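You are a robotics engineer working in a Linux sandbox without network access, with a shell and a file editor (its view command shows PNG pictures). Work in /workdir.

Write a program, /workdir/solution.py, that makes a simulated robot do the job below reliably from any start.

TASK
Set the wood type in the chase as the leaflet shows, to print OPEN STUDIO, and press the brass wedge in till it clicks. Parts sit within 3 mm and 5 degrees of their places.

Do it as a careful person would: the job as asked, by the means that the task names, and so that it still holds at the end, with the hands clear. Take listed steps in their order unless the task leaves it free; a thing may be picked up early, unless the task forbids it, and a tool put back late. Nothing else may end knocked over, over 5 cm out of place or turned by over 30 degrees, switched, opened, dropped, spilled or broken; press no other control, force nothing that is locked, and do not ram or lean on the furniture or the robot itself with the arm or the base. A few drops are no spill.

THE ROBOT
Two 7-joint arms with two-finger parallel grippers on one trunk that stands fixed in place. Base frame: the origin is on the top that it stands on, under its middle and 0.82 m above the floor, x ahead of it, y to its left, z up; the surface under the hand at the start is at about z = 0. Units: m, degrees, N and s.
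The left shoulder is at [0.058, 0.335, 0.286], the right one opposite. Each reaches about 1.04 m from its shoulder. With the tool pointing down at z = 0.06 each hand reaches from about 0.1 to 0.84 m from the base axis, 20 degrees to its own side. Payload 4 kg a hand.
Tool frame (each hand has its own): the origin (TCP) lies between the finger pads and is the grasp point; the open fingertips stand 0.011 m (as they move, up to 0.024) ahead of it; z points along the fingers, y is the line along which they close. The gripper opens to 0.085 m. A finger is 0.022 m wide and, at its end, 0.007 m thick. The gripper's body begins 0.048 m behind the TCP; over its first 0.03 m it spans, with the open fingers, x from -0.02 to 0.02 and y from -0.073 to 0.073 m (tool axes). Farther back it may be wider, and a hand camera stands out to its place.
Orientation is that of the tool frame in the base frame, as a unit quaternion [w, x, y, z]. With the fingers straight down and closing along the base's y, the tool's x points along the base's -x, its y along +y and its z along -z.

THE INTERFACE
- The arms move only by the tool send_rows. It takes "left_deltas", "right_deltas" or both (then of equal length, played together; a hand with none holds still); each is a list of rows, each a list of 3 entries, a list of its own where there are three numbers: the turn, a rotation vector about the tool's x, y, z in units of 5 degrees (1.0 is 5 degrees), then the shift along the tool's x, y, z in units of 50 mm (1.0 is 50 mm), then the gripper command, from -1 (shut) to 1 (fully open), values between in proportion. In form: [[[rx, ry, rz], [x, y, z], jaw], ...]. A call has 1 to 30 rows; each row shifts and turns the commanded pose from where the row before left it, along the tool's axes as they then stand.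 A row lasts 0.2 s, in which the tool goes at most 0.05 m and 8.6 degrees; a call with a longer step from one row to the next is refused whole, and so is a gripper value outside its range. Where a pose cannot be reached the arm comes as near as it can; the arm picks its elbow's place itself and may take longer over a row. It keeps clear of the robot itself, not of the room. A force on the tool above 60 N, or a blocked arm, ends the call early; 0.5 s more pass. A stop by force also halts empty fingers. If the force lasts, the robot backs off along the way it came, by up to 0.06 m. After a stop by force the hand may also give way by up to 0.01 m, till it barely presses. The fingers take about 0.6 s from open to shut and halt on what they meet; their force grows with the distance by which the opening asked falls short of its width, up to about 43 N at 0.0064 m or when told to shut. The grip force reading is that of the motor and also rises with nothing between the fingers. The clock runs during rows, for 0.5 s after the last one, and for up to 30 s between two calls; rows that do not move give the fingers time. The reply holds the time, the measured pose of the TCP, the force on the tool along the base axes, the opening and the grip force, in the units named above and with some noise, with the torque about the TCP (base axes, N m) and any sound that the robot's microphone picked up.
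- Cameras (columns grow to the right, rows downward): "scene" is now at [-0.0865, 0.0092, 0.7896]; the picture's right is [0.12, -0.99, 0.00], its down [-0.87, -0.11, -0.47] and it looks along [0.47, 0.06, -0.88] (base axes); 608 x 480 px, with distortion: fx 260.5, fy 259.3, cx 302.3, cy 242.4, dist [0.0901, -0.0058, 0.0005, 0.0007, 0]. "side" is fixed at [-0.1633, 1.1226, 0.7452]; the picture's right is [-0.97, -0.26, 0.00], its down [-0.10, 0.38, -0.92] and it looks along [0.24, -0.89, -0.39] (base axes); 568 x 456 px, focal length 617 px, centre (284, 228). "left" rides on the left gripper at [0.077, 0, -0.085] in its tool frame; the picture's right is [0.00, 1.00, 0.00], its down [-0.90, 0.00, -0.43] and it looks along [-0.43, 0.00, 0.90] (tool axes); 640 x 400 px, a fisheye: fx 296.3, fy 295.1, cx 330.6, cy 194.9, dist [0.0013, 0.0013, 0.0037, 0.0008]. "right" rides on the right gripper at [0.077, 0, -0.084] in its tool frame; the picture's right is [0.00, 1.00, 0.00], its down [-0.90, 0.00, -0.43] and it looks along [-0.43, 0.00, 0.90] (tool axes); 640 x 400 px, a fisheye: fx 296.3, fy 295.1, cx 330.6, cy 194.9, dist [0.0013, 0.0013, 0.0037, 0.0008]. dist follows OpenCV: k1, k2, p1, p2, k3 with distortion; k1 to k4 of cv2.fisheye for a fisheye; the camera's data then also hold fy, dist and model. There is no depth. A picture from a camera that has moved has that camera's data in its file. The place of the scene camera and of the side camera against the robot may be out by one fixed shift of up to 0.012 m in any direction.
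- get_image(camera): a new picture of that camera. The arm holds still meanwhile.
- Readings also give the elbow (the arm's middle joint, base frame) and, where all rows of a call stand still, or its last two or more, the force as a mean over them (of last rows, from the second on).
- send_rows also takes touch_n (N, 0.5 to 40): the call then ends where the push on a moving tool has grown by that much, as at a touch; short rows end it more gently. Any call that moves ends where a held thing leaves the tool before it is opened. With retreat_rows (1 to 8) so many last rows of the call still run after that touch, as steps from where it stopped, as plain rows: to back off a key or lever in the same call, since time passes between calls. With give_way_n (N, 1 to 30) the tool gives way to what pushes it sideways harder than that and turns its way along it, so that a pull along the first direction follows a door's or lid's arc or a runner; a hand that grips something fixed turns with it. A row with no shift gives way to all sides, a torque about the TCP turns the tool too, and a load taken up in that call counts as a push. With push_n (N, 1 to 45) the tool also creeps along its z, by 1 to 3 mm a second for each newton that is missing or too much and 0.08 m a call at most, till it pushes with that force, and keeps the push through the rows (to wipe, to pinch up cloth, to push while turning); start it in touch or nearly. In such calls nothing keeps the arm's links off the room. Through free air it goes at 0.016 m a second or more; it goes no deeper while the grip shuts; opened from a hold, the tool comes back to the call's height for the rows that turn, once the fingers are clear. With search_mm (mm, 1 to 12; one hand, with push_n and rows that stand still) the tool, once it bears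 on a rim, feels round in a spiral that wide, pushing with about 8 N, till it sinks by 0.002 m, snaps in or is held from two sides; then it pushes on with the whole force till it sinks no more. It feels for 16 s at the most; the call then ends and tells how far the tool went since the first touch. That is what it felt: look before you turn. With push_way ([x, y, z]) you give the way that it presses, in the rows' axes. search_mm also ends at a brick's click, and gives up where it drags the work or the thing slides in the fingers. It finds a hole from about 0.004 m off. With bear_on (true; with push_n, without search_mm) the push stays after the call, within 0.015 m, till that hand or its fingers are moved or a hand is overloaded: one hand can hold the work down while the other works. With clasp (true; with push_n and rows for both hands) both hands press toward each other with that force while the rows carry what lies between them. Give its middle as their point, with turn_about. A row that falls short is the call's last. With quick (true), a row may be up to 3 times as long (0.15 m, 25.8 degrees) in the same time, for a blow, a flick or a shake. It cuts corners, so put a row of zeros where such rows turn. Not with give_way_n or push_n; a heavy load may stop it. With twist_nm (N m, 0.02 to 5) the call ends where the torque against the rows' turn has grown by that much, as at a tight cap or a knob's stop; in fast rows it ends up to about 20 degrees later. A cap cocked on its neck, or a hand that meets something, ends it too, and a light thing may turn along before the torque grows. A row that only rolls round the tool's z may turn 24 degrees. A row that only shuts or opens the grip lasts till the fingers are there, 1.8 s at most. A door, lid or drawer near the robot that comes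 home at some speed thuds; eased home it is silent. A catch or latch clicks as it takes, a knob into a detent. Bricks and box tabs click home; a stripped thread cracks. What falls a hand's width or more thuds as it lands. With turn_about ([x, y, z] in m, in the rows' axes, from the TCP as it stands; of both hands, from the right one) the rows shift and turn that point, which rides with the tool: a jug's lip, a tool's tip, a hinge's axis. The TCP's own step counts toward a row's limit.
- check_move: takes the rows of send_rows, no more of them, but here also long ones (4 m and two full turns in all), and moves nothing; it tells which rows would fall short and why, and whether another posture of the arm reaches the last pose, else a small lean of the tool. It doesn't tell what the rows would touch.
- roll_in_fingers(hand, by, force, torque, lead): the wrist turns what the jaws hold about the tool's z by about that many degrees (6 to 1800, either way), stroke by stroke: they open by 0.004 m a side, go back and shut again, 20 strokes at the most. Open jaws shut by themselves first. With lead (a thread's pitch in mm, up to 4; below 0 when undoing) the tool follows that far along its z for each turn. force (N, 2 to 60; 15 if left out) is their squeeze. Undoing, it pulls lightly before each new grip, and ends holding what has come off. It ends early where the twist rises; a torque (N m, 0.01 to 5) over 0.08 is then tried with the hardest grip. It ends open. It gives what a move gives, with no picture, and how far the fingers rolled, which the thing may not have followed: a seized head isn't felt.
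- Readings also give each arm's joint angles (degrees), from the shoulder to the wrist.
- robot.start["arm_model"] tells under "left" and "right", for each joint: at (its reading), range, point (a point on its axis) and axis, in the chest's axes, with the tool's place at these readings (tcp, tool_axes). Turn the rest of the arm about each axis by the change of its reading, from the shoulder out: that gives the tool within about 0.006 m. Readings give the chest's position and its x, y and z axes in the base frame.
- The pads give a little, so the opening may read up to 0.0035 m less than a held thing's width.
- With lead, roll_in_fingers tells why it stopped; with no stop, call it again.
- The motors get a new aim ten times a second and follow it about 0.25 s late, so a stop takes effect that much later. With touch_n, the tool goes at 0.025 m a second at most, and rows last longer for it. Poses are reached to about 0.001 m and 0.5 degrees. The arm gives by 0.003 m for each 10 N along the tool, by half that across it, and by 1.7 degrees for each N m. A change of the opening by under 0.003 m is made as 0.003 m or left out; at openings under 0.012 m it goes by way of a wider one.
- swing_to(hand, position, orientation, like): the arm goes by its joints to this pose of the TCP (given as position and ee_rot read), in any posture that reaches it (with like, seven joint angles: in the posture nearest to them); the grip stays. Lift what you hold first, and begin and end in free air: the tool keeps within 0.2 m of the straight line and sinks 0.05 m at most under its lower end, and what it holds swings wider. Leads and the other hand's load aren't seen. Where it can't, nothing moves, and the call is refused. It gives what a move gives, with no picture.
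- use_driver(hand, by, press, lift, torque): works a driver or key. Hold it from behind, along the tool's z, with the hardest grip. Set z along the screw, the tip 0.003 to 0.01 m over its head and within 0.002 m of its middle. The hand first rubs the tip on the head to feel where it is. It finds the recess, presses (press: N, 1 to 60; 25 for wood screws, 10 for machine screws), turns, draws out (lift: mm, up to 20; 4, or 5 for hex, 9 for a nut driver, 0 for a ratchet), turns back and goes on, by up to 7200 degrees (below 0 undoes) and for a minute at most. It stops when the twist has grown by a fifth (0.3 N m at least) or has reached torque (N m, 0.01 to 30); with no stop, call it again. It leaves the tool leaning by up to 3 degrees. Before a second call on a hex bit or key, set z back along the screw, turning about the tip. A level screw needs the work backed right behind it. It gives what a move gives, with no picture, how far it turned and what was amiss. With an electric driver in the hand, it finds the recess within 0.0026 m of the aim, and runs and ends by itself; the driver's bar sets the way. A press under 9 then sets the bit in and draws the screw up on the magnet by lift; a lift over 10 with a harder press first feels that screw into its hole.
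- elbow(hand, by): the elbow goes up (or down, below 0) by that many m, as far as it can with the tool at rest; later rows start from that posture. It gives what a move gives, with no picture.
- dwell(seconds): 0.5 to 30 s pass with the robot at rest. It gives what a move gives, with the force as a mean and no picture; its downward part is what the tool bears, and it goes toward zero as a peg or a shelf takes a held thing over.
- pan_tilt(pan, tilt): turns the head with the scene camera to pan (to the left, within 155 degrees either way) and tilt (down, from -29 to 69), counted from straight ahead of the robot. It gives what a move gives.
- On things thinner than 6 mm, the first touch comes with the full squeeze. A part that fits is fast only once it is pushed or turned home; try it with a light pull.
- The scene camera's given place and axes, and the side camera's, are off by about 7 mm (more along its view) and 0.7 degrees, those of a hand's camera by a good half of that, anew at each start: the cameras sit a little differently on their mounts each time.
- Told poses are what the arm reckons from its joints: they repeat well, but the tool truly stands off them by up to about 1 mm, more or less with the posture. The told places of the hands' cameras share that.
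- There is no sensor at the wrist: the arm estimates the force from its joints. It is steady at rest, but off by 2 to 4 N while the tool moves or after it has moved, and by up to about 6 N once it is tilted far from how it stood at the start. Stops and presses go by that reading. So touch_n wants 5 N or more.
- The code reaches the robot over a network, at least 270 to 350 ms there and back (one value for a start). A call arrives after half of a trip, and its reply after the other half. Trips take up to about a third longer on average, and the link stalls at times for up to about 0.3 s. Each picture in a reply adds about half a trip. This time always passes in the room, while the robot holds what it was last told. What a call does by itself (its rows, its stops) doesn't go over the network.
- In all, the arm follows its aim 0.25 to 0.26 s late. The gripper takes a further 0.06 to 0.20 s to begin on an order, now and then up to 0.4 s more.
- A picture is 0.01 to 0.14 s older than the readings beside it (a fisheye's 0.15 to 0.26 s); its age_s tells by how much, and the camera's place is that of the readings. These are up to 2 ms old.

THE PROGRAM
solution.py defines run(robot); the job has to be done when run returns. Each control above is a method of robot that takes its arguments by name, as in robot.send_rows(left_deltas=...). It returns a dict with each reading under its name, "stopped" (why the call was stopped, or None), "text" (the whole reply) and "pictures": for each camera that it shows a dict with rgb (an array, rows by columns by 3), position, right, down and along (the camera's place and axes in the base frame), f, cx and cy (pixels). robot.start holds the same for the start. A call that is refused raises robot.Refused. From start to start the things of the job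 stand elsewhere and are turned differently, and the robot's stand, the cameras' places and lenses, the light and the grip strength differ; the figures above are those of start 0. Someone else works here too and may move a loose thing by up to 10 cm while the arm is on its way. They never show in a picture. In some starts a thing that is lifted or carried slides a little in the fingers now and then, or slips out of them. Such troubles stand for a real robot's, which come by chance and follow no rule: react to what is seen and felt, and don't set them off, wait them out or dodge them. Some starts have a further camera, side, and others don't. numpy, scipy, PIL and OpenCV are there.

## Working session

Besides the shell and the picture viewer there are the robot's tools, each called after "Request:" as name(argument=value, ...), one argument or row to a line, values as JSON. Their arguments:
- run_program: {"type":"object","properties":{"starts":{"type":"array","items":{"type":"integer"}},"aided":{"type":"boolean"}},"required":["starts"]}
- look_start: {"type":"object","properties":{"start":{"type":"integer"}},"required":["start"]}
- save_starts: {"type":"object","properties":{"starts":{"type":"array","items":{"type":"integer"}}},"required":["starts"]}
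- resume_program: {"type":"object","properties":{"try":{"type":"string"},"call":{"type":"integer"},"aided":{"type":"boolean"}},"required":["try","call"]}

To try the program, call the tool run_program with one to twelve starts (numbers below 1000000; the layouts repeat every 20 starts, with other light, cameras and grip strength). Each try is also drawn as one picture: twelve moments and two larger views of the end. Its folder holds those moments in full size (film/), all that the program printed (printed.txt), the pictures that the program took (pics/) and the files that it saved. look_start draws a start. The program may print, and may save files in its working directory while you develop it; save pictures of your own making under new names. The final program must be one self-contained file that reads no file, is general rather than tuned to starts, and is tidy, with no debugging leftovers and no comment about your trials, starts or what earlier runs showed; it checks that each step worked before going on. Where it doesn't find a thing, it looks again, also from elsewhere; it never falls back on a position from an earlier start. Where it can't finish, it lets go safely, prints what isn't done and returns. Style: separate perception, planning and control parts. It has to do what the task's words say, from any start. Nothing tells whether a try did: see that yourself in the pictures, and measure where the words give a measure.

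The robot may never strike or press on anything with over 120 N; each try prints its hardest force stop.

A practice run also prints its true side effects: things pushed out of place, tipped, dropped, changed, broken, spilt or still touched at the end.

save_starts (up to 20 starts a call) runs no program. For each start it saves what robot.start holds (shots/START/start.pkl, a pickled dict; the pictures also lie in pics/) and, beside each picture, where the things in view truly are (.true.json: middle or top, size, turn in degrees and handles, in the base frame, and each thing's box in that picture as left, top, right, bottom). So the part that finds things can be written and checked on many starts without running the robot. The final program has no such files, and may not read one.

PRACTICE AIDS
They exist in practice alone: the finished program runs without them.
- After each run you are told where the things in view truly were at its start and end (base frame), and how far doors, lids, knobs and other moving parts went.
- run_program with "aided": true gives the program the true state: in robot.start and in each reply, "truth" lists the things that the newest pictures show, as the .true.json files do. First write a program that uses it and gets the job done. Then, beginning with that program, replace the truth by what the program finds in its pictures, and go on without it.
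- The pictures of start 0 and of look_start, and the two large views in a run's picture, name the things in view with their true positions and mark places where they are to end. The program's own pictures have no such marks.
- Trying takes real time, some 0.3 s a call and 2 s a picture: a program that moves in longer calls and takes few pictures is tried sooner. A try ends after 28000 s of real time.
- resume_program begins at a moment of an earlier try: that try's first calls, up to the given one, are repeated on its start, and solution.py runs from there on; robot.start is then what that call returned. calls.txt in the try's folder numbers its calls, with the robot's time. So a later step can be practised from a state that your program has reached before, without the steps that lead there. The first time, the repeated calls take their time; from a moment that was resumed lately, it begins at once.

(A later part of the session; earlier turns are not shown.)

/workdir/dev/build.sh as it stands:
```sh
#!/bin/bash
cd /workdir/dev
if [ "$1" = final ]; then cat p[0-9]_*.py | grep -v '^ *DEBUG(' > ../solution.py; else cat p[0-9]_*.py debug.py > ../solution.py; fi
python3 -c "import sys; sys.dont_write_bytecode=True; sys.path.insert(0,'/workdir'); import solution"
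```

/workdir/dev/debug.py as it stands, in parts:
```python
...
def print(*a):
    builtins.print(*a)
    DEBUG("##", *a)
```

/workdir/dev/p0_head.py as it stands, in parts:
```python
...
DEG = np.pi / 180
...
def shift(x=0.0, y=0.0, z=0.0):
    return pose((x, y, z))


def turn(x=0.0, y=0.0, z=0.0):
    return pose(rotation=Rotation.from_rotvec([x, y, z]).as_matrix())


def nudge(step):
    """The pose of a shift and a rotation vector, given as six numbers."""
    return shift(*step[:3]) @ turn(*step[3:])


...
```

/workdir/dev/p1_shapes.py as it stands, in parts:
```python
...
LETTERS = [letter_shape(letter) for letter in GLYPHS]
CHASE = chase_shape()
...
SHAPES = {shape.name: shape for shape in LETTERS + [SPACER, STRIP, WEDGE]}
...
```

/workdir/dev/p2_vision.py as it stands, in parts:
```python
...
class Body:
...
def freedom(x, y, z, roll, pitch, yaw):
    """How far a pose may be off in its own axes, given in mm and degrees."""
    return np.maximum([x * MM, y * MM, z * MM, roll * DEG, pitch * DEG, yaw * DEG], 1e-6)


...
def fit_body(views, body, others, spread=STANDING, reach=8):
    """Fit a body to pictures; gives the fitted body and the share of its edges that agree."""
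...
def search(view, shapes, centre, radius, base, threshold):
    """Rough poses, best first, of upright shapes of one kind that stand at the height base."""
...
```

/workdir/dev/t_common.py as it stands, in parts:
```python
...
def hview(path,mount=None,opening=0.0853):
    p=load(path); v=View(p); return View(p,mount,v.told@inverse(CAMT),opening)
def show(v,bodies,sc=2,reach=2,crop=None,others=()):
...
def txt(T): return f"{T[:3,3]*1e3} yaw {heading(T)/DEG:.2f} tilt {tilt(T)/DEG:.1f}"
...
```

```bash
cd /workdir/dev; cat p5_ctrl.py
```

```text
# ======================================================================================
# Control: the arms
# ======================================================================================

class Setback(Exception):
    """A step didn't come out as planned; the job looks again and has another try."""


class GiveUp(Exception):
    """The job can't be finished."""


class Arm:
    """One arm: its moves in the base frame, its gripper and its camera."""

    def __init__(self, robot, hand):
        self.robot, self.hand, self.reading = robot, hand, robot.start
        self.reach = Reach(robot.start["arm_model"][hand], np.array(robot.start["chest position"]))
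        self.aim = self.tool
        self.asked_opening = self.opening
        self.tool_in_camera = inverse(View(robot.start["pictures"][hand]).told) @ self.tool
        self.mount = np.eye(4)

    @property
    def tool(self):
        w, x, y, z = self.reading[f"{self.hand}_ee_rot"]
        return pose(self.reading[f"{self.hand}_position"], Rotation.from_quat([x, y, z, w]).as_matrix())

    @property
    def opening(self):
        return self.reading[f"{self.hand}_grip_width"]

    @property
    def force(self):
        return np.array(self.reading[f"{self.hand}_wrist_force"])

    def rows(self, poses, opening):
        jaw = float(np.clip(2 * opening / FULLY_OPEN - 1, -1, 1))
        steps = [step_between(a, b) for a, b in zip([self.aim, *poses], poses)]
        return {f"{self.hand}_deltas": [[(step[3:] / (5 * DEG)).tolist(), (step[:3] / (50 * MM)).tolist(), jaw]
                                        for step in steps]}

    def can_follow(self, waypoints, opening):
        """Whether the robot finds the whole way within reach and clear of itself."""
        kept, last = [], self.aim
        for tool in waypoints:
            step = step_between(last, tool)
            if np.linalg.norm(step[:3]) > MM or np.linalg.norm(step[3:]) > DEG:
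                kept.append(tool)
                last = tool
        if not kept:
            return True
        kept = [kept[index] for index in np.unique(np.linspace(len(kept) - 1, 0, 30).round().astype(int))]
        reply = self.robot.check_move(**self.rows(kept, opening))
        DEBUG("check", self.hand, reply["text"])
        return "every row is in reach" in reply["text"]

    def move(self, waypoints, step=45 * MM, opening=None, rest=0, **options):
        """Go through the waypoints; gives why the arm stopped early, or None."""
        if opening is not None:
            self.asked_opening = opening
        poses = []
        for tool in waypoints:
            last = poses[-1] if poses else self.aim
            if np.abs(step_between(last, tool)).max() > 1e-5:
                poses += between(last, tool, step, 8.2 * DEG)
        poses += [poses[-1] if poses else self.aim] * (rest if poses else max(rest, 1))
        for first in range(0, len(poses), 30):
            chunk, start = poses[first:first + 30], self.aim
            self.reading = self.robot.send_rows(**self.rows(chunk, self.asked_opening), **options)
            DEBUG("move", self, chunk[-1], options)
            self.aim = chunk[-1]
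            error = step_between(self.aim, self.tool)
            if self.reading["stopped"]:
                self.aim = self.tool
                return self.reading["stopped"]
            if np.linalg.norm(error[:3]) > 5 * MM or np.linalg.norm(error[3:]) > 2 * DEG:
                self.aim = self.tool
                return "the arm fell short"
            if rest:
                self.aim = self.aim @ nudge(error / 4)
        return None

    def travel(self, goal, opening=None):
        """Go to a pose in free air and come to rest there."""
        stopped = self.move(self.reach.route(self.aim, goal), opening=opening, rest=1)
        if stopped:
            raise Setback(f"the {self.hand} arm stopped on its way: {stopped}")

    def feel(self, goal, step=4 * MM, force=7):
        """Go slowly and straight to a pose, or till something is touched; gives the way left."""
        stopped = self.move([goal], step=step, touch_n=force)
        return np.linalg.norm(goal[:3, 3] - self.tool[:3, 3]) if stopped else 0.0

    def rise(self, opening=None):
        self.move([lifted(self.aim)], step=15 * MM, opening=opening, rest=1)

    def set_opening(self, opening):
        self.move([], opening=opening)

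    def holds(self, width):
        return width - 5 * MM < self.opening < width + 1.5 * MM

    def look(self):
        picture = self.robot.get_image(camera=self.hand)["pictures"][self.hand]
        return View(picture, self.mount, View(picture).told @ self.tool_in_camera, self.opening)


# ======================================================================================
# Control: the job
# ======================================================================================

class Typesetter:
    TRIES = 14

    def __init__(self, robot):
        self.robot = robot
        self.arms = {hand: Arm(robot, hand) for hand in ("right", "left")}
        self.world = World()
        self.slots = lay_out()
        self.active = None
        self.clicked = False

    # ---- the arms' turns

    def upright(self, hand, x, y, z, spin=0.0):
        """The tool pointing down at a place, closing toward the robot."""
        return shift(x, y, z) @ turn(z=NATURAL_SPIN[hand] + spin - np.pi / 2) @ FINGERS_DOWN

    def park(self, arm):
        arm.travel(self.upright(arm.hand, 0.33, 0.56 * SIDE[arm.hand], 0.25), FULLY_OPEN)
        if arm is self.active:
            self.active = None

    def take(self, hand):
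        """Make one arm the working one, with the other out of its way."""
        arm = self.arms[hand]
        if self.active not in (None, arm):
            self.park(self.active)
        self.active = arm
        return arm

    def hands(self):
        return sorted(self.arms, key=lambda hand: self.arms[hand] is not self.active)

    # ---- looking

    def begin(self):
        for arm in self.arms.values():
            back = shift(x=min(0.33 - arm.aim[0, 3], 0)) @ arm.aim
            arm.move([back])
            self.park(arm)
        self.find_chase()
        self.calibrate("left")
        self.look_over(self.world.on_bed(shift(x=-0.255))[:3, 3], LETTERS, 0.15, "left")
        self.calibrate("right")
        self.look_over(self.world.on_bed(shift(x=0.23))[:3, 3], [SPACER, STRIP, WEDGE], 0.12, "right")

    def find_chase(self):
        """Find the chase roughly with the head's camera, turning the head if need be."""
        for aim in (None, (0, 62), (25, 62), (-25, 62)):
            if aim:
                self.robot.pan_tilt(pan=aim[0], tilt=aim[1])
            view = View(self.robot.get_image(camera="scene")["pictures"]["scene"])
            if self.world.find_chase(view, (0.3, 0.03), 0.33):
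                return
        raise GiveUp("the chase is not to be seen")

    def calibrate(self, hand):
        """Learn how a hand's camera sits, and just where the chase is, from three sides."""
        arm = self.take(hand)
        for _ in range(3):
            views = []
            for spin, height in ((0, 0.17), (60 * DEG, 0.13), (-60 * DEG, 0.13)):
                tool = self.upright(hand, *self.world.chase.pose[:2, 3], height, spin) @ shift(x=-0.03)
                tool = arm.reach.skirt(tool)
                if arm.can_follow(arm.reach.route(arm.aim, tool), FULLY_OPEN):
                    arm.travel(tool, FULLY_OPEN)
                    views.append(arm.look())
                    if len(views) == 1:
                        self.world.find_chase(views[0], self.world.chase.pose[:2, 3], 0.12)
            if len(views) > 1:
                mount, chase, support = fit_mount(views, Body(CHASE, level(self.world.chase.pose, BOARD_TOP)), [])
                DEBUG("mount", hand, mount, chase, support)
                if support > 0.6:
                    arm.mount = mount
                    self.world.move_chase(chase.pose)
                    return
            self.park(arm)
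            self.find_chase()
            self.take(hand)
        raise GiveUp("the chase can't be measured with the hand's camera")

    def look_over(self, centre, shapes, radius, hand, height=0.25):
        """Look down on a place from high up and search it for parts."""
        arm = self.take(hand)
        tool = arm.reach.skirt(self.upright(hand, *centre[:2], height) @ shift(x=0.015))
        arm.travel(tool, FULLY_OPEN)
        view = arm.look()
        kinds = [LETTERS] if shapes is LETTERS else [[shape] for shape in shapes]
        return [part for kind in kinds for part in self.world.scan(view, kind, centre, radius)]

    def confirm(self, view, part, radius=15 * MM):
        """Refit a part to a near view; it is struck from the model if it isn't there."""
        if part not in self.world.scan(view, family(part.shape), part.middle, radius):
            self.world.forget(part)
            raise Setback(f"{part.shape.name} is not where it was")

    def require_chase(self, view, hidden_by=()):
        if not self.world.track_chase(view, hidden_by):
            raise Setback("the chase is not where it was")

    def choose(self, slot):
        """The part for a slot; it is searched for if the model has none."""
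        for _ in range(2):
            used = [other.part for other in self.slots if other is not slot]
            spare = [part for part in self.world.parts if part.shape is slot.shape and part not in used]
            if spare:
                return slot.part if slot.part in spare else max(spare, key=lambda part: part.middle[0])
            for x in (-0.25, 0, 0.25):
                centre = self.world.on_bed(shift(x=x))[:3, 3]
                self.look_over(centre, family(slot.shape), 0.2, "left" if x < 0 else "right")
        raise GiveUp(f"{slot.shape.name} is not to be found")

    # ---- moving parts

    def neighbour_edge(self, slot):
        """Where the line so far ends on its left, on the bed."""
        before = [other.part for other in self.slots if other.part and other.y == slot.y and other.x > slot.x]
        return min([self.world.in_chase(part.pose)[0, 3] - part.shape.size[0] / 2 for part in before],
                   default=INSIDE[0] / 2)

    def feasible(self, hand, stops, opening):
        """Whether a hand can go down at each of the poses in turn."""
        arm = self.arms[hand]
        if not arm.reach.allows(*stops, *map(lifted, stops)):
            return False
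        self.take(hand)
        way = []
        for tool in stops:
            way += arm.reach.route(way[-1] if way else arm.aim, tool)
        return arm.can_follow(way, opening)

    def setting_stops(self, slot, hand, part_pose):
        grasp = setting_grasp(slot, hand)
        target = self.world.on_bed(setting_path(slot, self.neighbour_edge(slot))[-1])
        stops = [part_pose @ grasp.tool, target @ grasp.tool]
        if slot.shape is not WEDGE:
            near = slot.y - slot.shape.size[1] / 2 - STAND_OFF - 4 * MM
            stops.append(self.world.on_bed(pushing_pose(slot, hand, slot.x, near)))
        return stops

    def bring(self, part, slot):
        """Stand a part in the chase if a hand can do so from where it is, else move it nearer."""
        for hand in self.hands():
            grasp = setting_grasp(slot, hand)
            if (fingers_fit(self.world, part, part.pose, grasp)
                    and self.feasible(hand, self.setting_stops(slot, hand, part.pose), grasp.clear_opening)):
                self.pick(self.take(hand), part, grasp)
                return self.stand_in_chase(self.active, part, grasp, slot)
        return self.relay(part, slot)

    def relay(self, part, slot):
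        """Move a part to a free spot on the board from which it can be set."""
        spots = [spot for spot in free_spots(self.world, part) if any(
            fingers_fit(self.world, part, spot, setting_grasp(slot, hand))
            and arm.reach.allows(*self.setting_stops(slot, hand, spot)) for hand, arm in self.arms.items())]
        options = [(cost + 8 * rank, hand, grasp) for rank, hand in enumerate(self.hands())
                   for cost, grasp in moving_grasps(part.shape, hand)]
        for _, hand, grasp in sorted(options, key=lambda option: option[0]):
            reach = self.arms[hand].reach
            if not (reach.allows(part.pose @ grasp.tool) and fingers_fit(self.world, part, part.pose, grasp)):
                continue
            usable = (spot for spot in spots
                      if reach.allows(spot @ grasp.tool) and fingers_fit(self.world, part, spot, grasp))
            for spot in itertools.islice(usable, 1):
                if self.feasible(hand, [part.pose @ grasp.tool, spot @ grasp.tool], grasp.clear_opening):
                    print(f"moving {part.shape.name} to a place within better reach")
                    self.pick(self.take(hand), part, grasp)
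                    return self.stand_on_board(self.active, part, grasp, spot)
        raise GiveUp(f"{part.shape.name} is out of reach")

    def pick(self, arm, part, grasp):
        """Look at a part from just above, take it and lift it."""
        arm.travel(lifted(part.pose @ grasp.tool), max(grasp.clear_opening, 64 * MM))
        before = part.pose
        self.confirm(arm.look(), part)
        change = step_between(before, part.pose)
        if np.linalg.norm(change[:2]) > 8 * MM or abs(change[5]) > 8 * DEG:
            raise Setback(f"{part.shape.name} has been moved")
        tool = level(part.pose, part.pose[2, 3]) @ grasp.tool
        arm.move([lifted(tool, tool[2, 3] + 26 * MM)], step=15 * MM, opening=grasp.clear_opening)
        if arm.feel(tool, 5 * MM) > 2 * MM:
            raise Setback(f"the fingers met something beside {part.shape.name}")
        arm.set_opening(0.0)
        if not arm.holds(grasp.width):
            raise Setback(f"the fingers missed {part.shape.name}")
        self.carried = (part, grasp)
        arm.move([lifted(arm.aim)], step=15 * MM)
        self.check_hold(arm, part, grasp)

    def check_hold(self, arm, part, grasp):
        if not arm.holds(grasp.width):
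            raise Setback(f"{part.shape.name} slipped out of the fingers")

    def look_at_held(self, arm, part, grasp):
        """Measure how the part sits in the fingers; gives the view."""
        self.check_hold(arm, part, grasp)
        view = arm.look()
        tool = fit_held(view, part.shape, grasp.tool, self.world.bodies(without=[part]))
        if tool is None:
            raise Setback(f"{part.shape.name} doesn't sit in the fingers as it should")
        grasp.tool = tool
        part.pose = view.tool @ inverse(tool)
        return view

    def stand_on_board(self, arm, part, grasp, spot):
        arm.travel(lifted(spot @ grasp.tool))
        self.look_at_held(arm, part, grasp)
        arm.feel(spot @ shift(z=-0.5 * MM) @ grasp.tool, 5 * MM)
        self.release(arm, part, grasp, grasp.clear_opening)

    def stand_in_chase(self, arm, part, grasp, slot):
        above, *steps = setting_path(slot, self.neighbour_edge(slot))
        arm.travel(lifted(self.world.on_bed(above) @ grasp.tool))
        view = self.look_at_held(arm, part, grasp)
        held = Body(part.shape, part.pose)
        self.world.forget(part)
        found = self.world.track_chase(view, [held])
        self.world.parts.append(part)
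        if not found:
            raise Setback("the chase is not where it was")
        arm.move([self.world.on_bed(above) @ grasp.tool], step=10 * MM)
        for place in steps:
            way_left = arm.feel(self.world.on_bed(place) @ grasp.tool, 4 * MM)
            self.check_hold(arm, part, grasp)
            if slot.shape is WEDGE and place is steps[-1]:
                self.press(arm)
            elif way_left > 2.5 * MM:
                raise Setback(f"{part.shape.name} met something on its way into the chase")
        self.release(arm, part, grasp, grasp.width + (8 if slot.shape is WEDGE else 3) * MM)

    def press(self, arm):
        for force in (12, 25, 40):
            arm.move([], rest=8, push_n=force)
            print(arm.reading["text"])
            arm.aim = arm.tool
            if "click" in arm.reading["text"]:
                self.clicked = True
                break

    def release(self, arm, part, grasp, opening):
        part.pose = arm.tool @ inverse(grasp.tool)
        arm.set_opening(opening)
        self.carried = None
        arm.move([lifted(arm.aim, arm.aim[2, 3] + 22 * MM)], step=8 * MM)

    def push_home(self, part, slot):
        """Push a part that stands in the chase up to the line before it, looking before and after."""
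        half_depth = slot.shape.size[1] / 2

        def behind(hand, gap):
            x, y = self.world.in_chase(part.pose)[:2, 3]
            x = min(x, x + (slot.shape.size[0] - FINGER_WIDTH) / 2 - 1.5 * MM)
            return self.world.on_bed(pushing_pose(slot, hand, x, y - half_depth - gap))

        hand = next((hand for hand in self.hands() if self.arms[hand].reach.allows(behind(hand, 4 * MM))), None)
        if hand is None:
            raise GiveUp(f"no hand can push {part.shape.name} home")
        arm = self.take(hand)
        arm.travel(lifted(behind(hand, 4 * MM), 0.095), PUSH_OPENING)
        self.inspect(arm, part)
        if not self.pushable(part, slot) or self.seated(part, slot):
            return
        askew = abs(np.sin(heading(self.world.in_chase(part.pose)))) * FINGER_WIDTH / 2
        start = behind(hand, 3 * MM + askew)
        end = behind(hand, self.world.in_chase(part.pose)[1, 3] - slot.y - 0.4 * MM)
        arm.move([lifted(start, start[2, 3] + 20 * MM)], step=15 * MM)
        if arm.feel(start, 5 * MM) > 2 * MM:
            raise Setback(f"the finger met something behind {part.shape.name}")
        arm.feel(end, 3 * MM)
        part.pose = self.world.on_bed(shift(self.world.in_chase(part.pose)[0, 3], slot.y))
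        back = shift(*(start[:3, 3] - end[:3, 3]) / np.linalg.norm(start[:3, 3] - end[:3, 3]) * 3 * MM) @ arm.aim
        arm.move([back, lifted(back, 0.095)], step=12 * MM, rest=1)
        self.inspect(arm, part)

    def inspect(self, arm, part):
        view = arm.look()
        self.require_chase(view)
        self.confirm(view, part)
        DEBUG("inspect", part, self.world.in_chase(part.pose))

    def pushable(self, part, slot):
        x, y, z, _, _, yaw = step_between(slot.pose, self.world.in_chase(part.pose))
        return (-5 * MM < x < 2 * MM and -STAND_OFF - 6 * MM < y < 2 * MM and abs(z) < 3.5 * MM
                and abs(yaw) < 8 * DEG)

    def seated(self, part, slot):
        x, y, z, _, _, yaw = step_between(slot.pose, self.world.in_chase(part.pose))
        return (-2.5 * MM < x < 1.5 * MM and abs(y) < 1.0 * MM and abs(z) < 2.5 * MM
                and abs(yaw) * slot.shape.size[0] / 2 < 1.0 * MM)

    def fill(self, slot):
        for _ in range(self.TRIES):
            try:
                slot.part = part = self.choose(slot)
                if self.seated(part, slot) or self.clicked:
                    print(f"{slot.shape.name} is set")
                    return
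                if self.pushable(part, slot):
                    if slot.shape is WEDGE:
                        return
                    self.push_home(part, slot)
                else:
                    self.bring(part, slot)
            except Setback as setback:
                print(f"another try: {setback}")
                self.recover()
        raise GiveUp(f"{slot.shape.name} would not go into its place")

    def recover(self):
        raise GiveUp("no recovery yet")

    def run(self):
        self.begin()
        for slot in self.slots:
            self.fill(slot)
        arm = self.active
        arm.travel(self.upright(arm.hand, *self.world.chase.pose[:2, 3], 0.15), FULLY_OPEN)
        arm.look()
        self.park(arm)


def run(robot):
    try:
        Typesetter(robot).run()
    except (GiveUp, Setback) as reason:
        print(f"not done: {reason}")
```

```bash
cd /workdir/dev; ./build.sh; ls /workdir/runs
```

```text
002_start0
003_start0
004_start0
005_start0
```

Request:
run_program(
  starts=[0],
)

```text
start 0: the program ran to its end; ended at 111 s after 68 calls; force stops 0; side effects: none; picture: runs/006_start0/film.png
truly, at the start (base frame, m): type chase middle [0.29, -0.013, 0.034], turned -92.0 degrees; letter o block middle [0.298, 0.207, 0.038], turned -92.0 degrees; letter p block middle [0.375, 0.334, 0.038], turned -92.0 degrees; letter e block middle [0.223, 0.145, 0.038], turned -92.0 degrees; letter n block middle [0.3, 0.272, 0.038], turned -92.0 degrees; letter s block middle [0.231, 0.34, 0.038], turned -92.0 degrees; letter t block middle [0.367, 0.139, 0.038], turned -92.0 degrees; letter u block middle [0.372, 0.269, 0.038], turned -92.0 degrees; letter d block middle [0.228, 0.275, 0.038], turned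 -92.0 degrees; letter i block middle [0.295, 0.142, 0.038], turned -92.0 degrees; letter o block middle [0.226, 0.21, 0.038], turned -92.0 degrees; end spacer middle [0.353, -0.19, 0.036], turned -92.0 degrees; spacing strip middle [0.275, -0.272, 0.036], turned -92.0 degrees; locking wedge middle [0.21, -0.27, 0.037], turned -92.0 degrees; type setting leaflet middle [0.52, -0.134, 0.143], turned -91.0 degrees; filbert brush middle [0.648, 0.253, 0.144], turned 126.0 degrees
truly, at the end (base frame, m): type chase middle [0.29, -0.013, 0.034], turned -92.0 degrees; letter o block middle [0.326, -0.082, 0.042], turned -92.0 degrees; letter p block middle [0.31, -0.051, 0.042], turned -92.0 degrees; letter e block middle [0.223, 0.145, 0.038], turned -92.0 degrees; letter n block middle [0.3, 0.272, 0.038], turned -92.0 degrees; letter s block middle [0.231, 0.34, 0.038], turned -92.0 degrees; letter t block middle [0.367, 0.139, 0.038], turned -92.0 degrees; letter u block middle [0.372, 0.269, 0.038], turned -92.0 degrees; letter d block middle [0.228, 0.275, 0.038], turned -92.0 degrees; letter i block middle [0.295, 0.142, 0.038], turned -92.0 degrees; letter o block middle [0.226, 0.21, 0.038], turned -92.0 degrees; end spacer middle [0.353, -0.19, 0.036], turned -92.0 degrees; spacing strip middle [0.275, -0.272, 0.036], turned -92.0 degrees; locking wedge middle [0.21, -0.27, 0.037], turned -92.0 degrees; type board middle [0.29, -0.013, 0.013], turned -92.0 degrees; frame parts board middle [0.334, -0.05, -0.09], turned 0.0 degrees
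truly, parts that move: hair dryer power switch turns from 0 (shut) to 50 (open) degrees: -0 at the start, -0 to -0 on the way, -0 at the end
O is set
another try: P is not where it was
not done: no recovery yet
```

```bash
cd /workdir/runs/006_start0; cut -c1-260 debug.txt; ls pics
```

```text
move 1.3 r [330.1, -123.1, 284.7] e[0.1, -0.4, 0.2] F[1.1, 1.2, -0.1] w85.3    J[3, 9, -40, 103, 6, 70, 136]
move 5.0 r [330.4, -560.4, 249.3] e[0.4, -0.4, -0.7] F[-0.4, 0.6, 0.7] w85.3    J[-38, 10, 3, 107, 0, 63, 132]
move 6.6 l [329.2, 247.7, 310.7] e[-0.8, 0.4, -0.5] F[0.2, 0.8, 0.4] w85.3    J[-29, -3, -43, 108, -2, 74, 166]
move 10.0 l [329.2, 561.2, 249.1] e[-0.8, 1.2, -0.9] F[-0.1, -0.2, -0.7] w85.3    J[-54, 11, -16, 106, 3, 63, 127]
check left every row is in reach
move 15.3 l [306.9, 11.2, 169.5] e[-0.4, -0.5, -0.5] F[0.4, 1.3, -0.7] w85.3    J[24, 28, -40, 106, 22, 55, 16]
check left every row is in reach
move 18.8 l [263.1, -6.3, 130.1] e[-0.1, -0.6, 0.1] F[0.1, 0.9, -0.3] w85.3    J[42, 27, -22, 111, 14, 45, -42]
check left every row is in reach
move 23.6 l [315.7, -5.9, 130.0] e[0.5, -0.2, 0.0] F[0.1, 1.4, -0.3] w85.3    J[17, 40, -54, 105, 39, 56, 62]
mount left [-1.4, 0.7, -1.6, -0.6, -0.1, -0.0] [288.7 -12.2 26.0] yaw -92.37 tilt 0.0 s0.96
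move 26.9 l [299.0, 228.0, 249.2] e[-0.3, 0.4, -0.8] F[0.5, 0.0, 0.4] w85.3    J[-34, -2, -54, 119, -2, 62, 71]
hit S [230.3 340.7 26.0] yaw 89.67 tilt 0.0 s1.00 ncc0.96
hit P [374.6 334.4 26.0] yaw -90.92 tilt 0.0 s1.00 ncc0.95
hit R [302.4 337.6 26.0] yaw -91.57 tilt 0.0 s1.00 ncc0.94
hit D [227.3 275.6 26.0] yaw -92.12 tilt 0.0 s1.00 ncc0.93
hit L [369.0 204.2 26.0] yaw -91.57 tilt 0.0 s0.92 ncc0.90
hit U [371.9 269.3 26.0] yaw -92.01 tilt 0.0 s1.00 ncc0.89
hit E [222.2 145.2 26.0] yaw -91.72 tilt 0.0 s0.96 ncc0.88
hit O [227.3 275.6 26.0] yaw 88.84 tilt 0.0 s0.93 ncc0.88
hit N [299.4 272.5 26.0] yaw 88.21 tilt 0.0 s1.00 ncc0.87
hit T [366.3 139.4 26.0] yaw -91.82 tilt 0.0 s1.00 ncc0.87
hit O [296.9 207.5 25.9] yaw 89.16 tilt 0.0 s0.99 ncc0.87
hit D [296.8 207.6 25.9] yaw -90.86 tilt 0.0 s0.84 ncc0.84
hit O [224.9 210.5 25.9] yaw 88.45 tilt 0.0 s0.97 ncc0.83
hit D [224.8 210.5 25.9] yaw -91.40 tilt 0.0 s0.88 ncc0.83
hit P [303.8 337.5 26.0] yaw -91.18 tilt 0.0 s0.90 ncc0.80
hit U [297.1 207.5 26.0] yaw -90.77 tilt 0.0 s0.77 ncc0.77
hit I [234.8 317.3 26.0] yaw 88.61 tilt 0.0 s0.50 ncc0.75
hit I [378.7 279.1 25.9] yaw 88.70 tilt 0.0 s0.79 ncc0.74
hit T [355.3 139.7 26.0] yaw 88.74 tilt 0.0 s0.79 ncc0.73
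hit U [379.3 269.1 25.9] yaw 88.12 tilt 0.0 s0.88 ncc0.72
hit U [366.1 129.2 26.0] yaw 88.43 tilt 0.0 s0.79 ncc0.71
hit I [299.3 282.4 26.0] yaw 88.84 tilt 0.0 s0.78 ncc0.69
hit I [374.5 324.6 26.1] yaw 89.38 tilt 0.0 s1.00 ncc0.69
hit U [224.9 210.5 25.9] yaw -91.19 tilt 0.0 s0.74 ncc0.69
hit L [376.8 211.6 25.9] yaw 88.36 tilt 0.0 s0.89 ncc0.68
hit L [363.7 339.9 26.0] yaw -9.32 tilt 0.0 s0.67 ncc0.67
hit P [387.5 333.5 26.0] yaw 89.34 tilt 0.0 s0.55 ncc0.67
hit T [373.7 279.6 26.0] yaw 81.94 tilt 0.0 s0.65 ncc0.66
hit I [231.8 256.0 26.1] yaw 88.99 tilt 0.0 s0.96 ncc0.66
hit I [302.3 327.8 26.0] yaw 88.92 tilt 0.0 s1.00 ncc0.65
hit U [354.9 129.6 26.0] yaw -91.59 tilt 0.0 s0.80 ncc0.64
hit I [357.8 139.7 26.0] yaw 88.32 tilt 0.0 s0.83 ncc0.64
hit P [382.4 339.8 26.0] yaw 179.82 tilt 0.0 s0.54 ncc0.64
hit I [297.8 252.9 26.1] yaw 89.00 tilt 0.0 s0.72 ncc0.64
hit L [300.8 292.3 26.0] yaw -90.63 tilt 0.0 s0.63 ncc0.63
hit I [207.2 140.8 26.0] yaw -0.72 tilt 0.0 s0.69 ncc0.62
hit I [368.5 194.1 26.0] yaw 83.44 tilt 0.0 s0.88 ncc0.62
hit L [378.1 289.2 26.0] yaw -91.64 tilt 0.0 s0.55 ncc0.61
hit I [370.7 259.2 26.0] yaw 81.99 tilt 0.0 s0.72 ncc0.61
hit L [350.4 142.5 26.0] yaw 179.38 tilt 0.0 s0.57 ncc0.60
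hit T [354.0 209.7 26.0] yaw 179.11 tilt 0.0 s0.61 ncc0.60
hit I [303.7 197.4 26.0] yaw 89.84 tilt 0.0 s0.60 ncc0.60
hit T [381.3 141.9 26.0] yaw -0.50 tilt 0.0 s0.54 ncc0.59
hit T [368.7 193.9 26.0] yaw 88.78 tilt 0.0 s0.77 ncc0.59
move 31.9 l [329.8, 560.2, 249.1] e[-0.2, 0.2, -0.9] F[-0.2, 0.1, -0.2] w85.3    J[-60, 12, -24, 106, 5, 64, 125]
check right every row is in reach
move 36.3 r [289.3, -42.7, 170.2] e[0.6, -0.5, 0.2] F[-0.4, -0.1, -1.0] w85.3    J[26, 22, -33, 112, 15, 51, 23]
check right every row is in reach
move 39.8 r [318.9, -27.2, 129.7] e[1.2, 0.1, -0.3] F[1.9, 0.7, 0.4] w85.3    J[18, 34, -45, 109, 31, 50, 71]
check right every row is in reach
move 44.5 r [266.8, -27.1, 129.8] e[1.1, 0.2, -0.2] F[1.2, 1.2, -0.5] w85.3    J[45, 23, -13, 116, 8, 41, -33]
mount right [-1.7, -2.6, 0.5, -0.1, 0.3, 0.2] [289.4 -12.4 26.0] yaw -92.07 tilt 0.0 s0.92
move 48.1 r [281.6, -227.3, 250.5] e[0.5, -0.0, 0.5] F[0.3, 1.0, -1.5] w85.3    J[11, -4, -12, 122, -1, 63, 67]
hit strip [276.2 -270.9 26.0] yaw 87.99 tilt 0.0 s0.63 ncc0.75
hit wedge [274.7 -272.6 25.9] yaw 88.07 tilt 0.0 s0.74 ncc0.88
hit wedge [209.6 -270.0 26.0] yaw 87.02 tilt 0.0 s0.61 ncc0.84
check right every row is in reach
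move 52.9 r [296.8, 207.6, 103.8] e[-0.1, 0.1, -1.2] F[0.9, -0.3, -1.8] w63.9    J[58, 50, -17, 70, 15, 62, 13]
hit O [297.7 207.2 26.2] yaw 88.50 tilt 0.0 s0.97 ncc0.83
hit D [297.6 207.2 26.2] yaw -91.49 tilt 0.0 s0.80 ncc0.77
hit U [297.7 207.1 26.1] yaw 88.76 tilt 0.0 s0.74 ncc0.69
move 54.8 r [298.0, 206.4, 78.8] e[0.3, -0.8, -1.1] F[-0.5, -1.0, -1.8] w54.1    J[58, 51, -16, 72, 15, 58, 12]
move 56.8 r [297.6, 206.9, 53.2] e[-0.1, -0.3, -0.7] F[1.4, -0.4, -0.4] w54.1 {'touch_n': 7}   J[58, 53, -16, 73, 15, 55, 12]
move 58.7 r [297.5, 206.9, 53.1] e[-0.2, -0.3, -0.8] F[1.2, -0.5, -0.3] w40.1    J[58, 53, -16, 73, 15, 55, 12]
move 60.3 r [297.8, 207.2, 104.5] e[0.1, -0.0, -0.5] F[1.2, 1.2, -0.2] w40.1    J[58, 49, -17, 71, 14, 62, 13]
move 62.9 r [309.7, -77.7, 104.7] e[0.7, -0.0, -0.3] F[-0.5, 0.5, -0.5] w40.1    J[30, 26, -20, 119, 14, 37, 29]
held O [-0.5, 0.2, 1.7, -0.1, 0.6, 0.0] s0.86
chase [289.2 -12.1 26.0] yaw -92.09 tilt 0.0 s0.77
move 64.6 r [308.4, -78.0, 87.8] e[-0.1, -0.4, -0.2] F[-0.7, -0.8, -1.3] w40.1    J[32, 28, -18, 121, 16, 34, 27]
move 67.0 r [309.1, -77.9, 57.1] e[0.6, -0.3, -0.4] F[1.3, -2.0, 0.1] w40.1 {'touch_n': 7}   J[34, 32, -16, 122, 18, 28, 25]
move 68.0 r [308.5, -81.2, 57.4] e[0.1, -0.1, -0.1] F[0.8, 3.5, -0.3] w40.1 {'touch_n': 7}   J[34, 32, -15, 123, 18, 28, 24]
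move 69.0 r [308.6, -81.2, 57.3] e[0.2, -0.1, 1.7] F[0.7, 2.3, 4.7] w40.1 {'touch_n': 7}   J[34, 32, -16, 123, 18, 28, 24]
move 70.8 r [308.6, -81.2, 57.3] e[0.2, -0.1, 1.7] F[1.0, 1.7, -0.5] w42.8    J[34, 32, -15, 122, 18, 28, 24]
move 72.2 r [308.2, -81.6, 77.4] e[-0.2, -0.5, -0.2] F[0.3, 0.3, -1.9] w42.8    J[32, 29, -17, 122, 17, 32, 26]
move 74.1 r [320.1, -82.2, 94.1] e[0.1, -0.8, -0.9] F[0.6, 0.4, -0.8] w80.9    J[57, 23, 3, 130, 32, 22, 5]
chase [289.3 -12.5 25.9] yaw -92.02 tilt 0.0 s0.77
hit O [308.7 -81.2 30.3] yaw 87.50 tilt 0.0 s0.73 ncc0.76
hit D [308.7 -81.1 30.4] yaw -92.67 tilt 0.0 s0.67 ncc0.74
hit U [308.9 -81.1 30.6] yaw -94.25 tilt 0.0 s0.66 ncc0.64
inspect O [67.9 21.9 0.4] yaw -0.48 tilt 0.0
move 75.8 r [320.7, -81.9, 79.8] e[-0.1, -0.3, -0.4] F[-0.2, -0.1, -2.5] w80.9    J[58, 25, 5, 130, 34, 18, 3]
move 77.3 r [320.5, -82.2, 60.3] e[-0.3, -0.6, 0.1] F[-1.4, 0.3, -1.1] w80.9 {'touch_n': 7}   J[61, 29, 9, 132, 36, 14, 0]
move 79.5 r [341.4, -82.9, 59.7] e[0.0, -0.6, -0.5] F[1.4, 0.9, -1.7] w80.9 {'touch_n': 7}   J[56, 30, 7, 129, 36, 15, 3]
move 81.3 r [338.0, -82.5, 94.9] e[-0.4, -0.3, -0.1] F[-1.0, 0.6, -1.2] w80.9    J[53, 24, 2, 128, 32, 22, 8]
chase [289.5 -12.4 25.9] yaw -92.09 tilt 0.0 s0.75
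hit O [325.7 -80.9 30.5] yaw 88.00 tilt 0.0 s0.77 ncc0.79
hit D [325.7 -80.9 30.4] yaw -92.09 tilt 0.0 s0.69 ncc0.76
inspect O [67.1 38.7 0.6] yaw 0.08 tilt 0.0
## O is set
move 86.2 r [329.8, -560.3, 249.4] e[-0.2, -0.3, -0.6] F[1.7, -1.2, 1.2] w85.3    J[-43, 10, -3, 106, 0, 63, 130]
check left every row is in reach
move 89.1 l [374.5, 333.4, 104.2] e[-0.1, -1.1, -0.8] F[0.0, 1.0, -0.2] w64.3    J[-20, 23, -25, 127, 18, 34, 73]
hit P [374.4 335.0 26.1] yaw -92.26 tilt 0.0 s1.00 ncc0.85
hit I [374.1 324.8 26.0] yaw 87.64 tilt 0.0 s0.88 ncc0.62
hit T [374.0 324.9 25.9] yaw -92.31 tilt 0.0 s0.83 ncc0.60
move 91.0 l [374.7, 334.7, 79.7] e[0.3, -0.3, -0.1] F[0.3, 0.3, -0.6] w54.4    J[-19, 26, -23, 128, 21, 29, 71]
move 93.0 l [374.6, 334.6, 53.9] e[0.2, -0.4, 0.1] F[0.1, 0.5, -1.6] w54.4 {'touch_n': 7}   J[-16, 30, -19, 130, 25, 24, 68]
move 95.1 l [374.7, 334.7, 54.2] e[0.3, -0.3, 0.4] F[0.2, 0.6, -1.5] w40.1    J[-16, 30, -19, 130, 25, 24, 68]
move 96.7 l [374.6, 334.9, 105.8] e[0.2, -0.1, 0.8] F[0.3, 0.6, -1.3] w40.1    J[-22, 23, -26, 126, 18, 34, 74]
move 99.9 l [310.6, -47.4, 105.4] e[0.4, -0.6, 0.4] F[0.3, 0.7, -0.7] w40.1    J[40, 36, -24, 101, 19, 47, 19]
held P [0.0, -0.0, -1.2, 0.0, 0.6, 0.0] s0.67
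chase [289.1 -11.5 26.2] yaw -92.37 tilt 0.0 s0.92
move 101.7 l [310.2, -45.4, 91.5] e[0.4, 0.3, 0.5] F[0.8, 0.5, 0.7] w40.1    J[40, 37, -23, 103, 20, 44, 18]
move 104.1 l [309.9, -45.5, 60.8] e[0.1, 0.1, 0.3] F[0.9, 0.4, 0.3] w40.1 {'touch_n': 7}   J[42, 40, -22, 104, 22, 40, 17]
move 105.3 l [309.4, -50.6, 61.3] e[-0.2, -0.5, 0.8] F[0.3, 0.8, -0.4] w40.1 {'touch_n': 7}   J[42, 40, -22, 103, 21, 40, 16]
move 106.3 l [309.2, -50.5, 59.1] e[-0.4, -0.4, 0.5] F[0.2, 0.6, -0.3] w40.1 {'touch_n': 7}   J[42, 40, -22, 104, 22, 40, 16]
move 107.5 l [309.6, -50.5, 59.3] e[0.0, -0.4, 0.7] F[0.0, 0.7, -0.2] w42.8    J[42, 40, -22, 103, 22, 40, 16]
move 108.8 l [309.6, -50.0, 81.5] e[0.0, 0.1, 0.9] F[1.3, 0.7, -1.6] w42.8    J[41, 38, -23, 103, 20, 43, 18]
move 110.7 l [320.3, -51.4, 96.4] e[-0.1, -0.2, 1.4] F[-0.8, 0.9, -0.5] w80.9    J[57, 33, -11, 110, 35, 36, -1]
chase [288.8 -12.3 26.5] yaw -92.39 tilt 0.0 s0.82
## another try: P is not where it was
## not done: no recovery yet
000_left.json
000_left.png
000_right.json
000_right.png
000_scene.json
000_scene.png
000_side.json
000_side.png
006_scene.json
006_scene.png
009_left.json
009_left.png
013_left.json
013_left.png
017_left.json
017_left.png
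019_left.json
019_left.png
024_right.json
024_right.png
028_right.json
028_right.png
032_right.json
032_right.png
034_right.json
034_right.png
038_right.json
038_right.png
045_right.json
045_right.png
055_right.json
055_right.png
061_right.json
061_right.png
066_left.json
066_left.png
074_left.json
074_left.png
083_left.json
083_left.png
```

View /workdir/runs/006_start0/film.png

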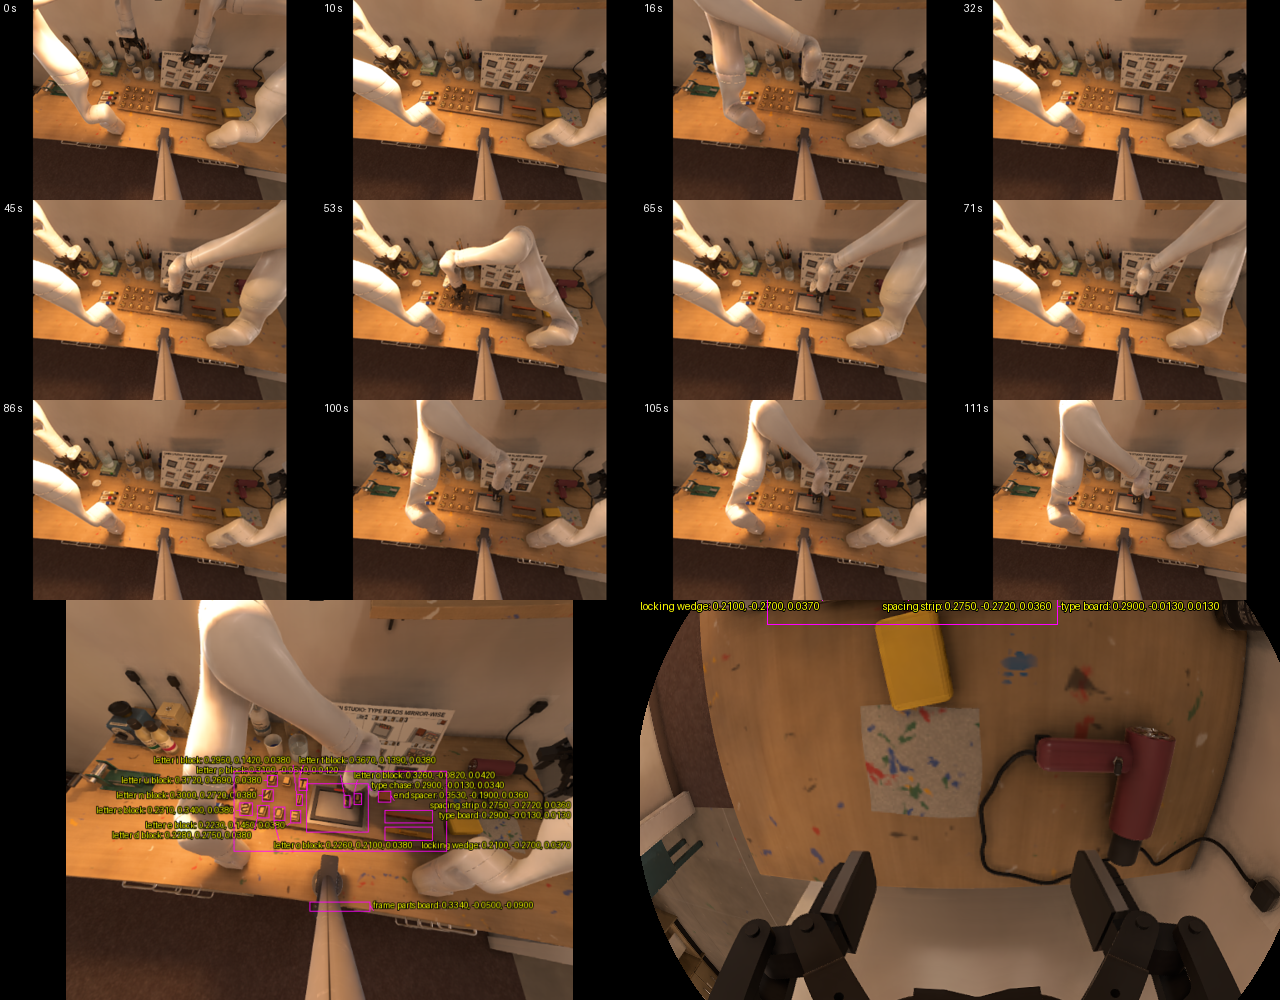

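```bash
cd /workdir; python3 -c "
from PIL import Image
a=[Image.open('runs/006_start0/pics/%s.png'%n) for n in ['083_left','055_right','034_right','074_left']]
o=Image.new('RGB',(1280,800))
for i,x in enumerate(a): o.paste(x,((i%2)*640,(i//2)*400))
o.save('pics/m1.png')"; cat dev/t_common.py
```

```text
import sys,glob,pickle,time,json,os
sys.path.insert(0,'/workdir/dev')
for f in sorted(glob.glob('/workdir/dev/p[0-9]_*.py')): exec(compile(open(f).read(),f,'exec'))
from cam import load
np.set_printoptions(precision=2,suppress=True,linewidth=170)
CAMT=pose((0.077,0,-0.0845),np.array([[0,-0.9026,-0.4305],[1,0,0],[0,-0.4305,0.9026]]))
def hview(path,mount=None,opening=0.0853):
    p=load(path); v=View(p); return View(p,mount,v.told@inverse(CAMT),opening)
def show(v,bodies,sc=2,reach=2,crop=None,others=()):
    im=cv2.resize((255*(v.rgb/255)**0.75).astype('uint8'),None,fx=sc,fy=sc,interpolation=cv2.INTER_CUBIC)
    for b in bodies:
        e=match_edges(v,b,[o for o in list(bodies)+list(others) if o is not b],reach)
        if not len(e.points): continue
        r=e.misfit(b.pose)
        for q,k in zip((v.project(transform(b.pose,e.points))+.5)*sc-.5,r):
            cv2.circle(im,tuple(np.round(q*16).astype(int)),12,(0,255,0) if abs(k)<.8 else (0,80,255),-1,shift=4)
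    if crop is not None: im=im[crop[1]*sc:crop[3]*sc,crop[0]*sc:crop[2]*sc]
    return im[:,:,::-1]
def wire(v,b,im,sc):
    im=np.ascontiguousarray(im)
    for q in (v.project(transform(b.pose,b.shape.points))+.5)*sc-.5: cv2.circle(im,tuple(np.round(q*16).astype(int)),8,(255,255,0),-1,shift=4)
    return im
def txt(T): return f"{T[:3,3]*1e3} yaw {heading(T)/DEG:.2f} tilt {tilt(T)/DEG:.1f}"
DEBUG=lambda *a:None
```

View /workdir/pics/m1.png

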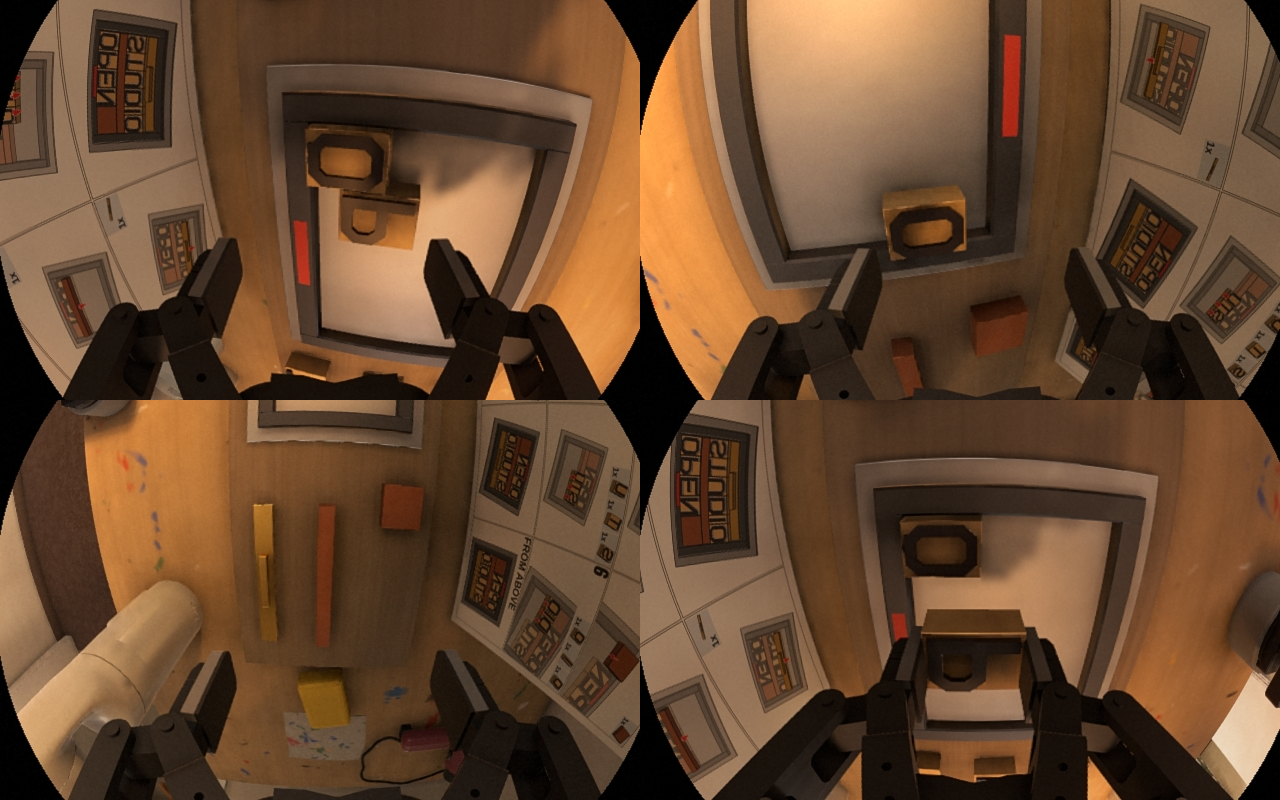

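```bash
cd /workdir/dev; cat > t6.py <<'E'
from t_common import *
R='/workdir/runs/006_start0/pics/'
ml=nudge(np.array([-1.4e-3,0.7e-3,-1.6e-3,-0.6*DEG,-0.1*DEG,0]))
mr=nudge(np.array([-1.7e-3,-2.6e-3,0.5e-3,-0.1*DEG,0.3*DEG,0.2*DEG]))
v=hview(R+'083_left.png',ml,0.0809)
P=Body(SHAPES['P'],shift(0.3096,-0.0505,0.030)@turn(z=-92*DEG))
O=Body(SHAPES['O'],shift(0.3257,-0.0809,0.030)@turn(z=-92*DEG))
C=Body(CHASE,shift(0.2888,-0.0123,0.026)@turn(z=-92.3*DEG))
hits=search(v,LETTERS,P.middle,0.015,0.030,0.3)
for s,h in hits[:6]: print(round(s,2),h.shape.name,txt(h.pose))
f,s=fit_body([v],P,[O,C],freedom(4,4,1.5,.5,.5,6),4); print(s,txt(f.pose))
im=show(v,[f,O],4,crop=(280,100,460,270),others=[C])
raw=show(v,[],4,crop=(280,100,460,270))
cv2.imwrite('/workdir/pics/m1.png',np.hstack([raw,im]))
E
python3 t6.py
```

```text
0.64 P [309.34 -51.98  30.  ] yaw -100.00 tilt 0.0
0.64 P [309.6 -52.   30. ] yaw -90.00 tilt 0.0
0.57 P [311.01 -51.01  30.  ] yaw -110.00 tilt 0.0
0.56 L [299.52 -47.2   30.  ] yaw -10.00 tilt 0.0
0.56 L [299.73 -46.91  30.  ] yaw -20.00 tilt 0.0
0.54 P [310.35 -49.2   30.  ] yaw -120.00 tilt 0.0
0.925 [309.34 -50.64  30.34] yaw -92.38 tilt 0.0
```

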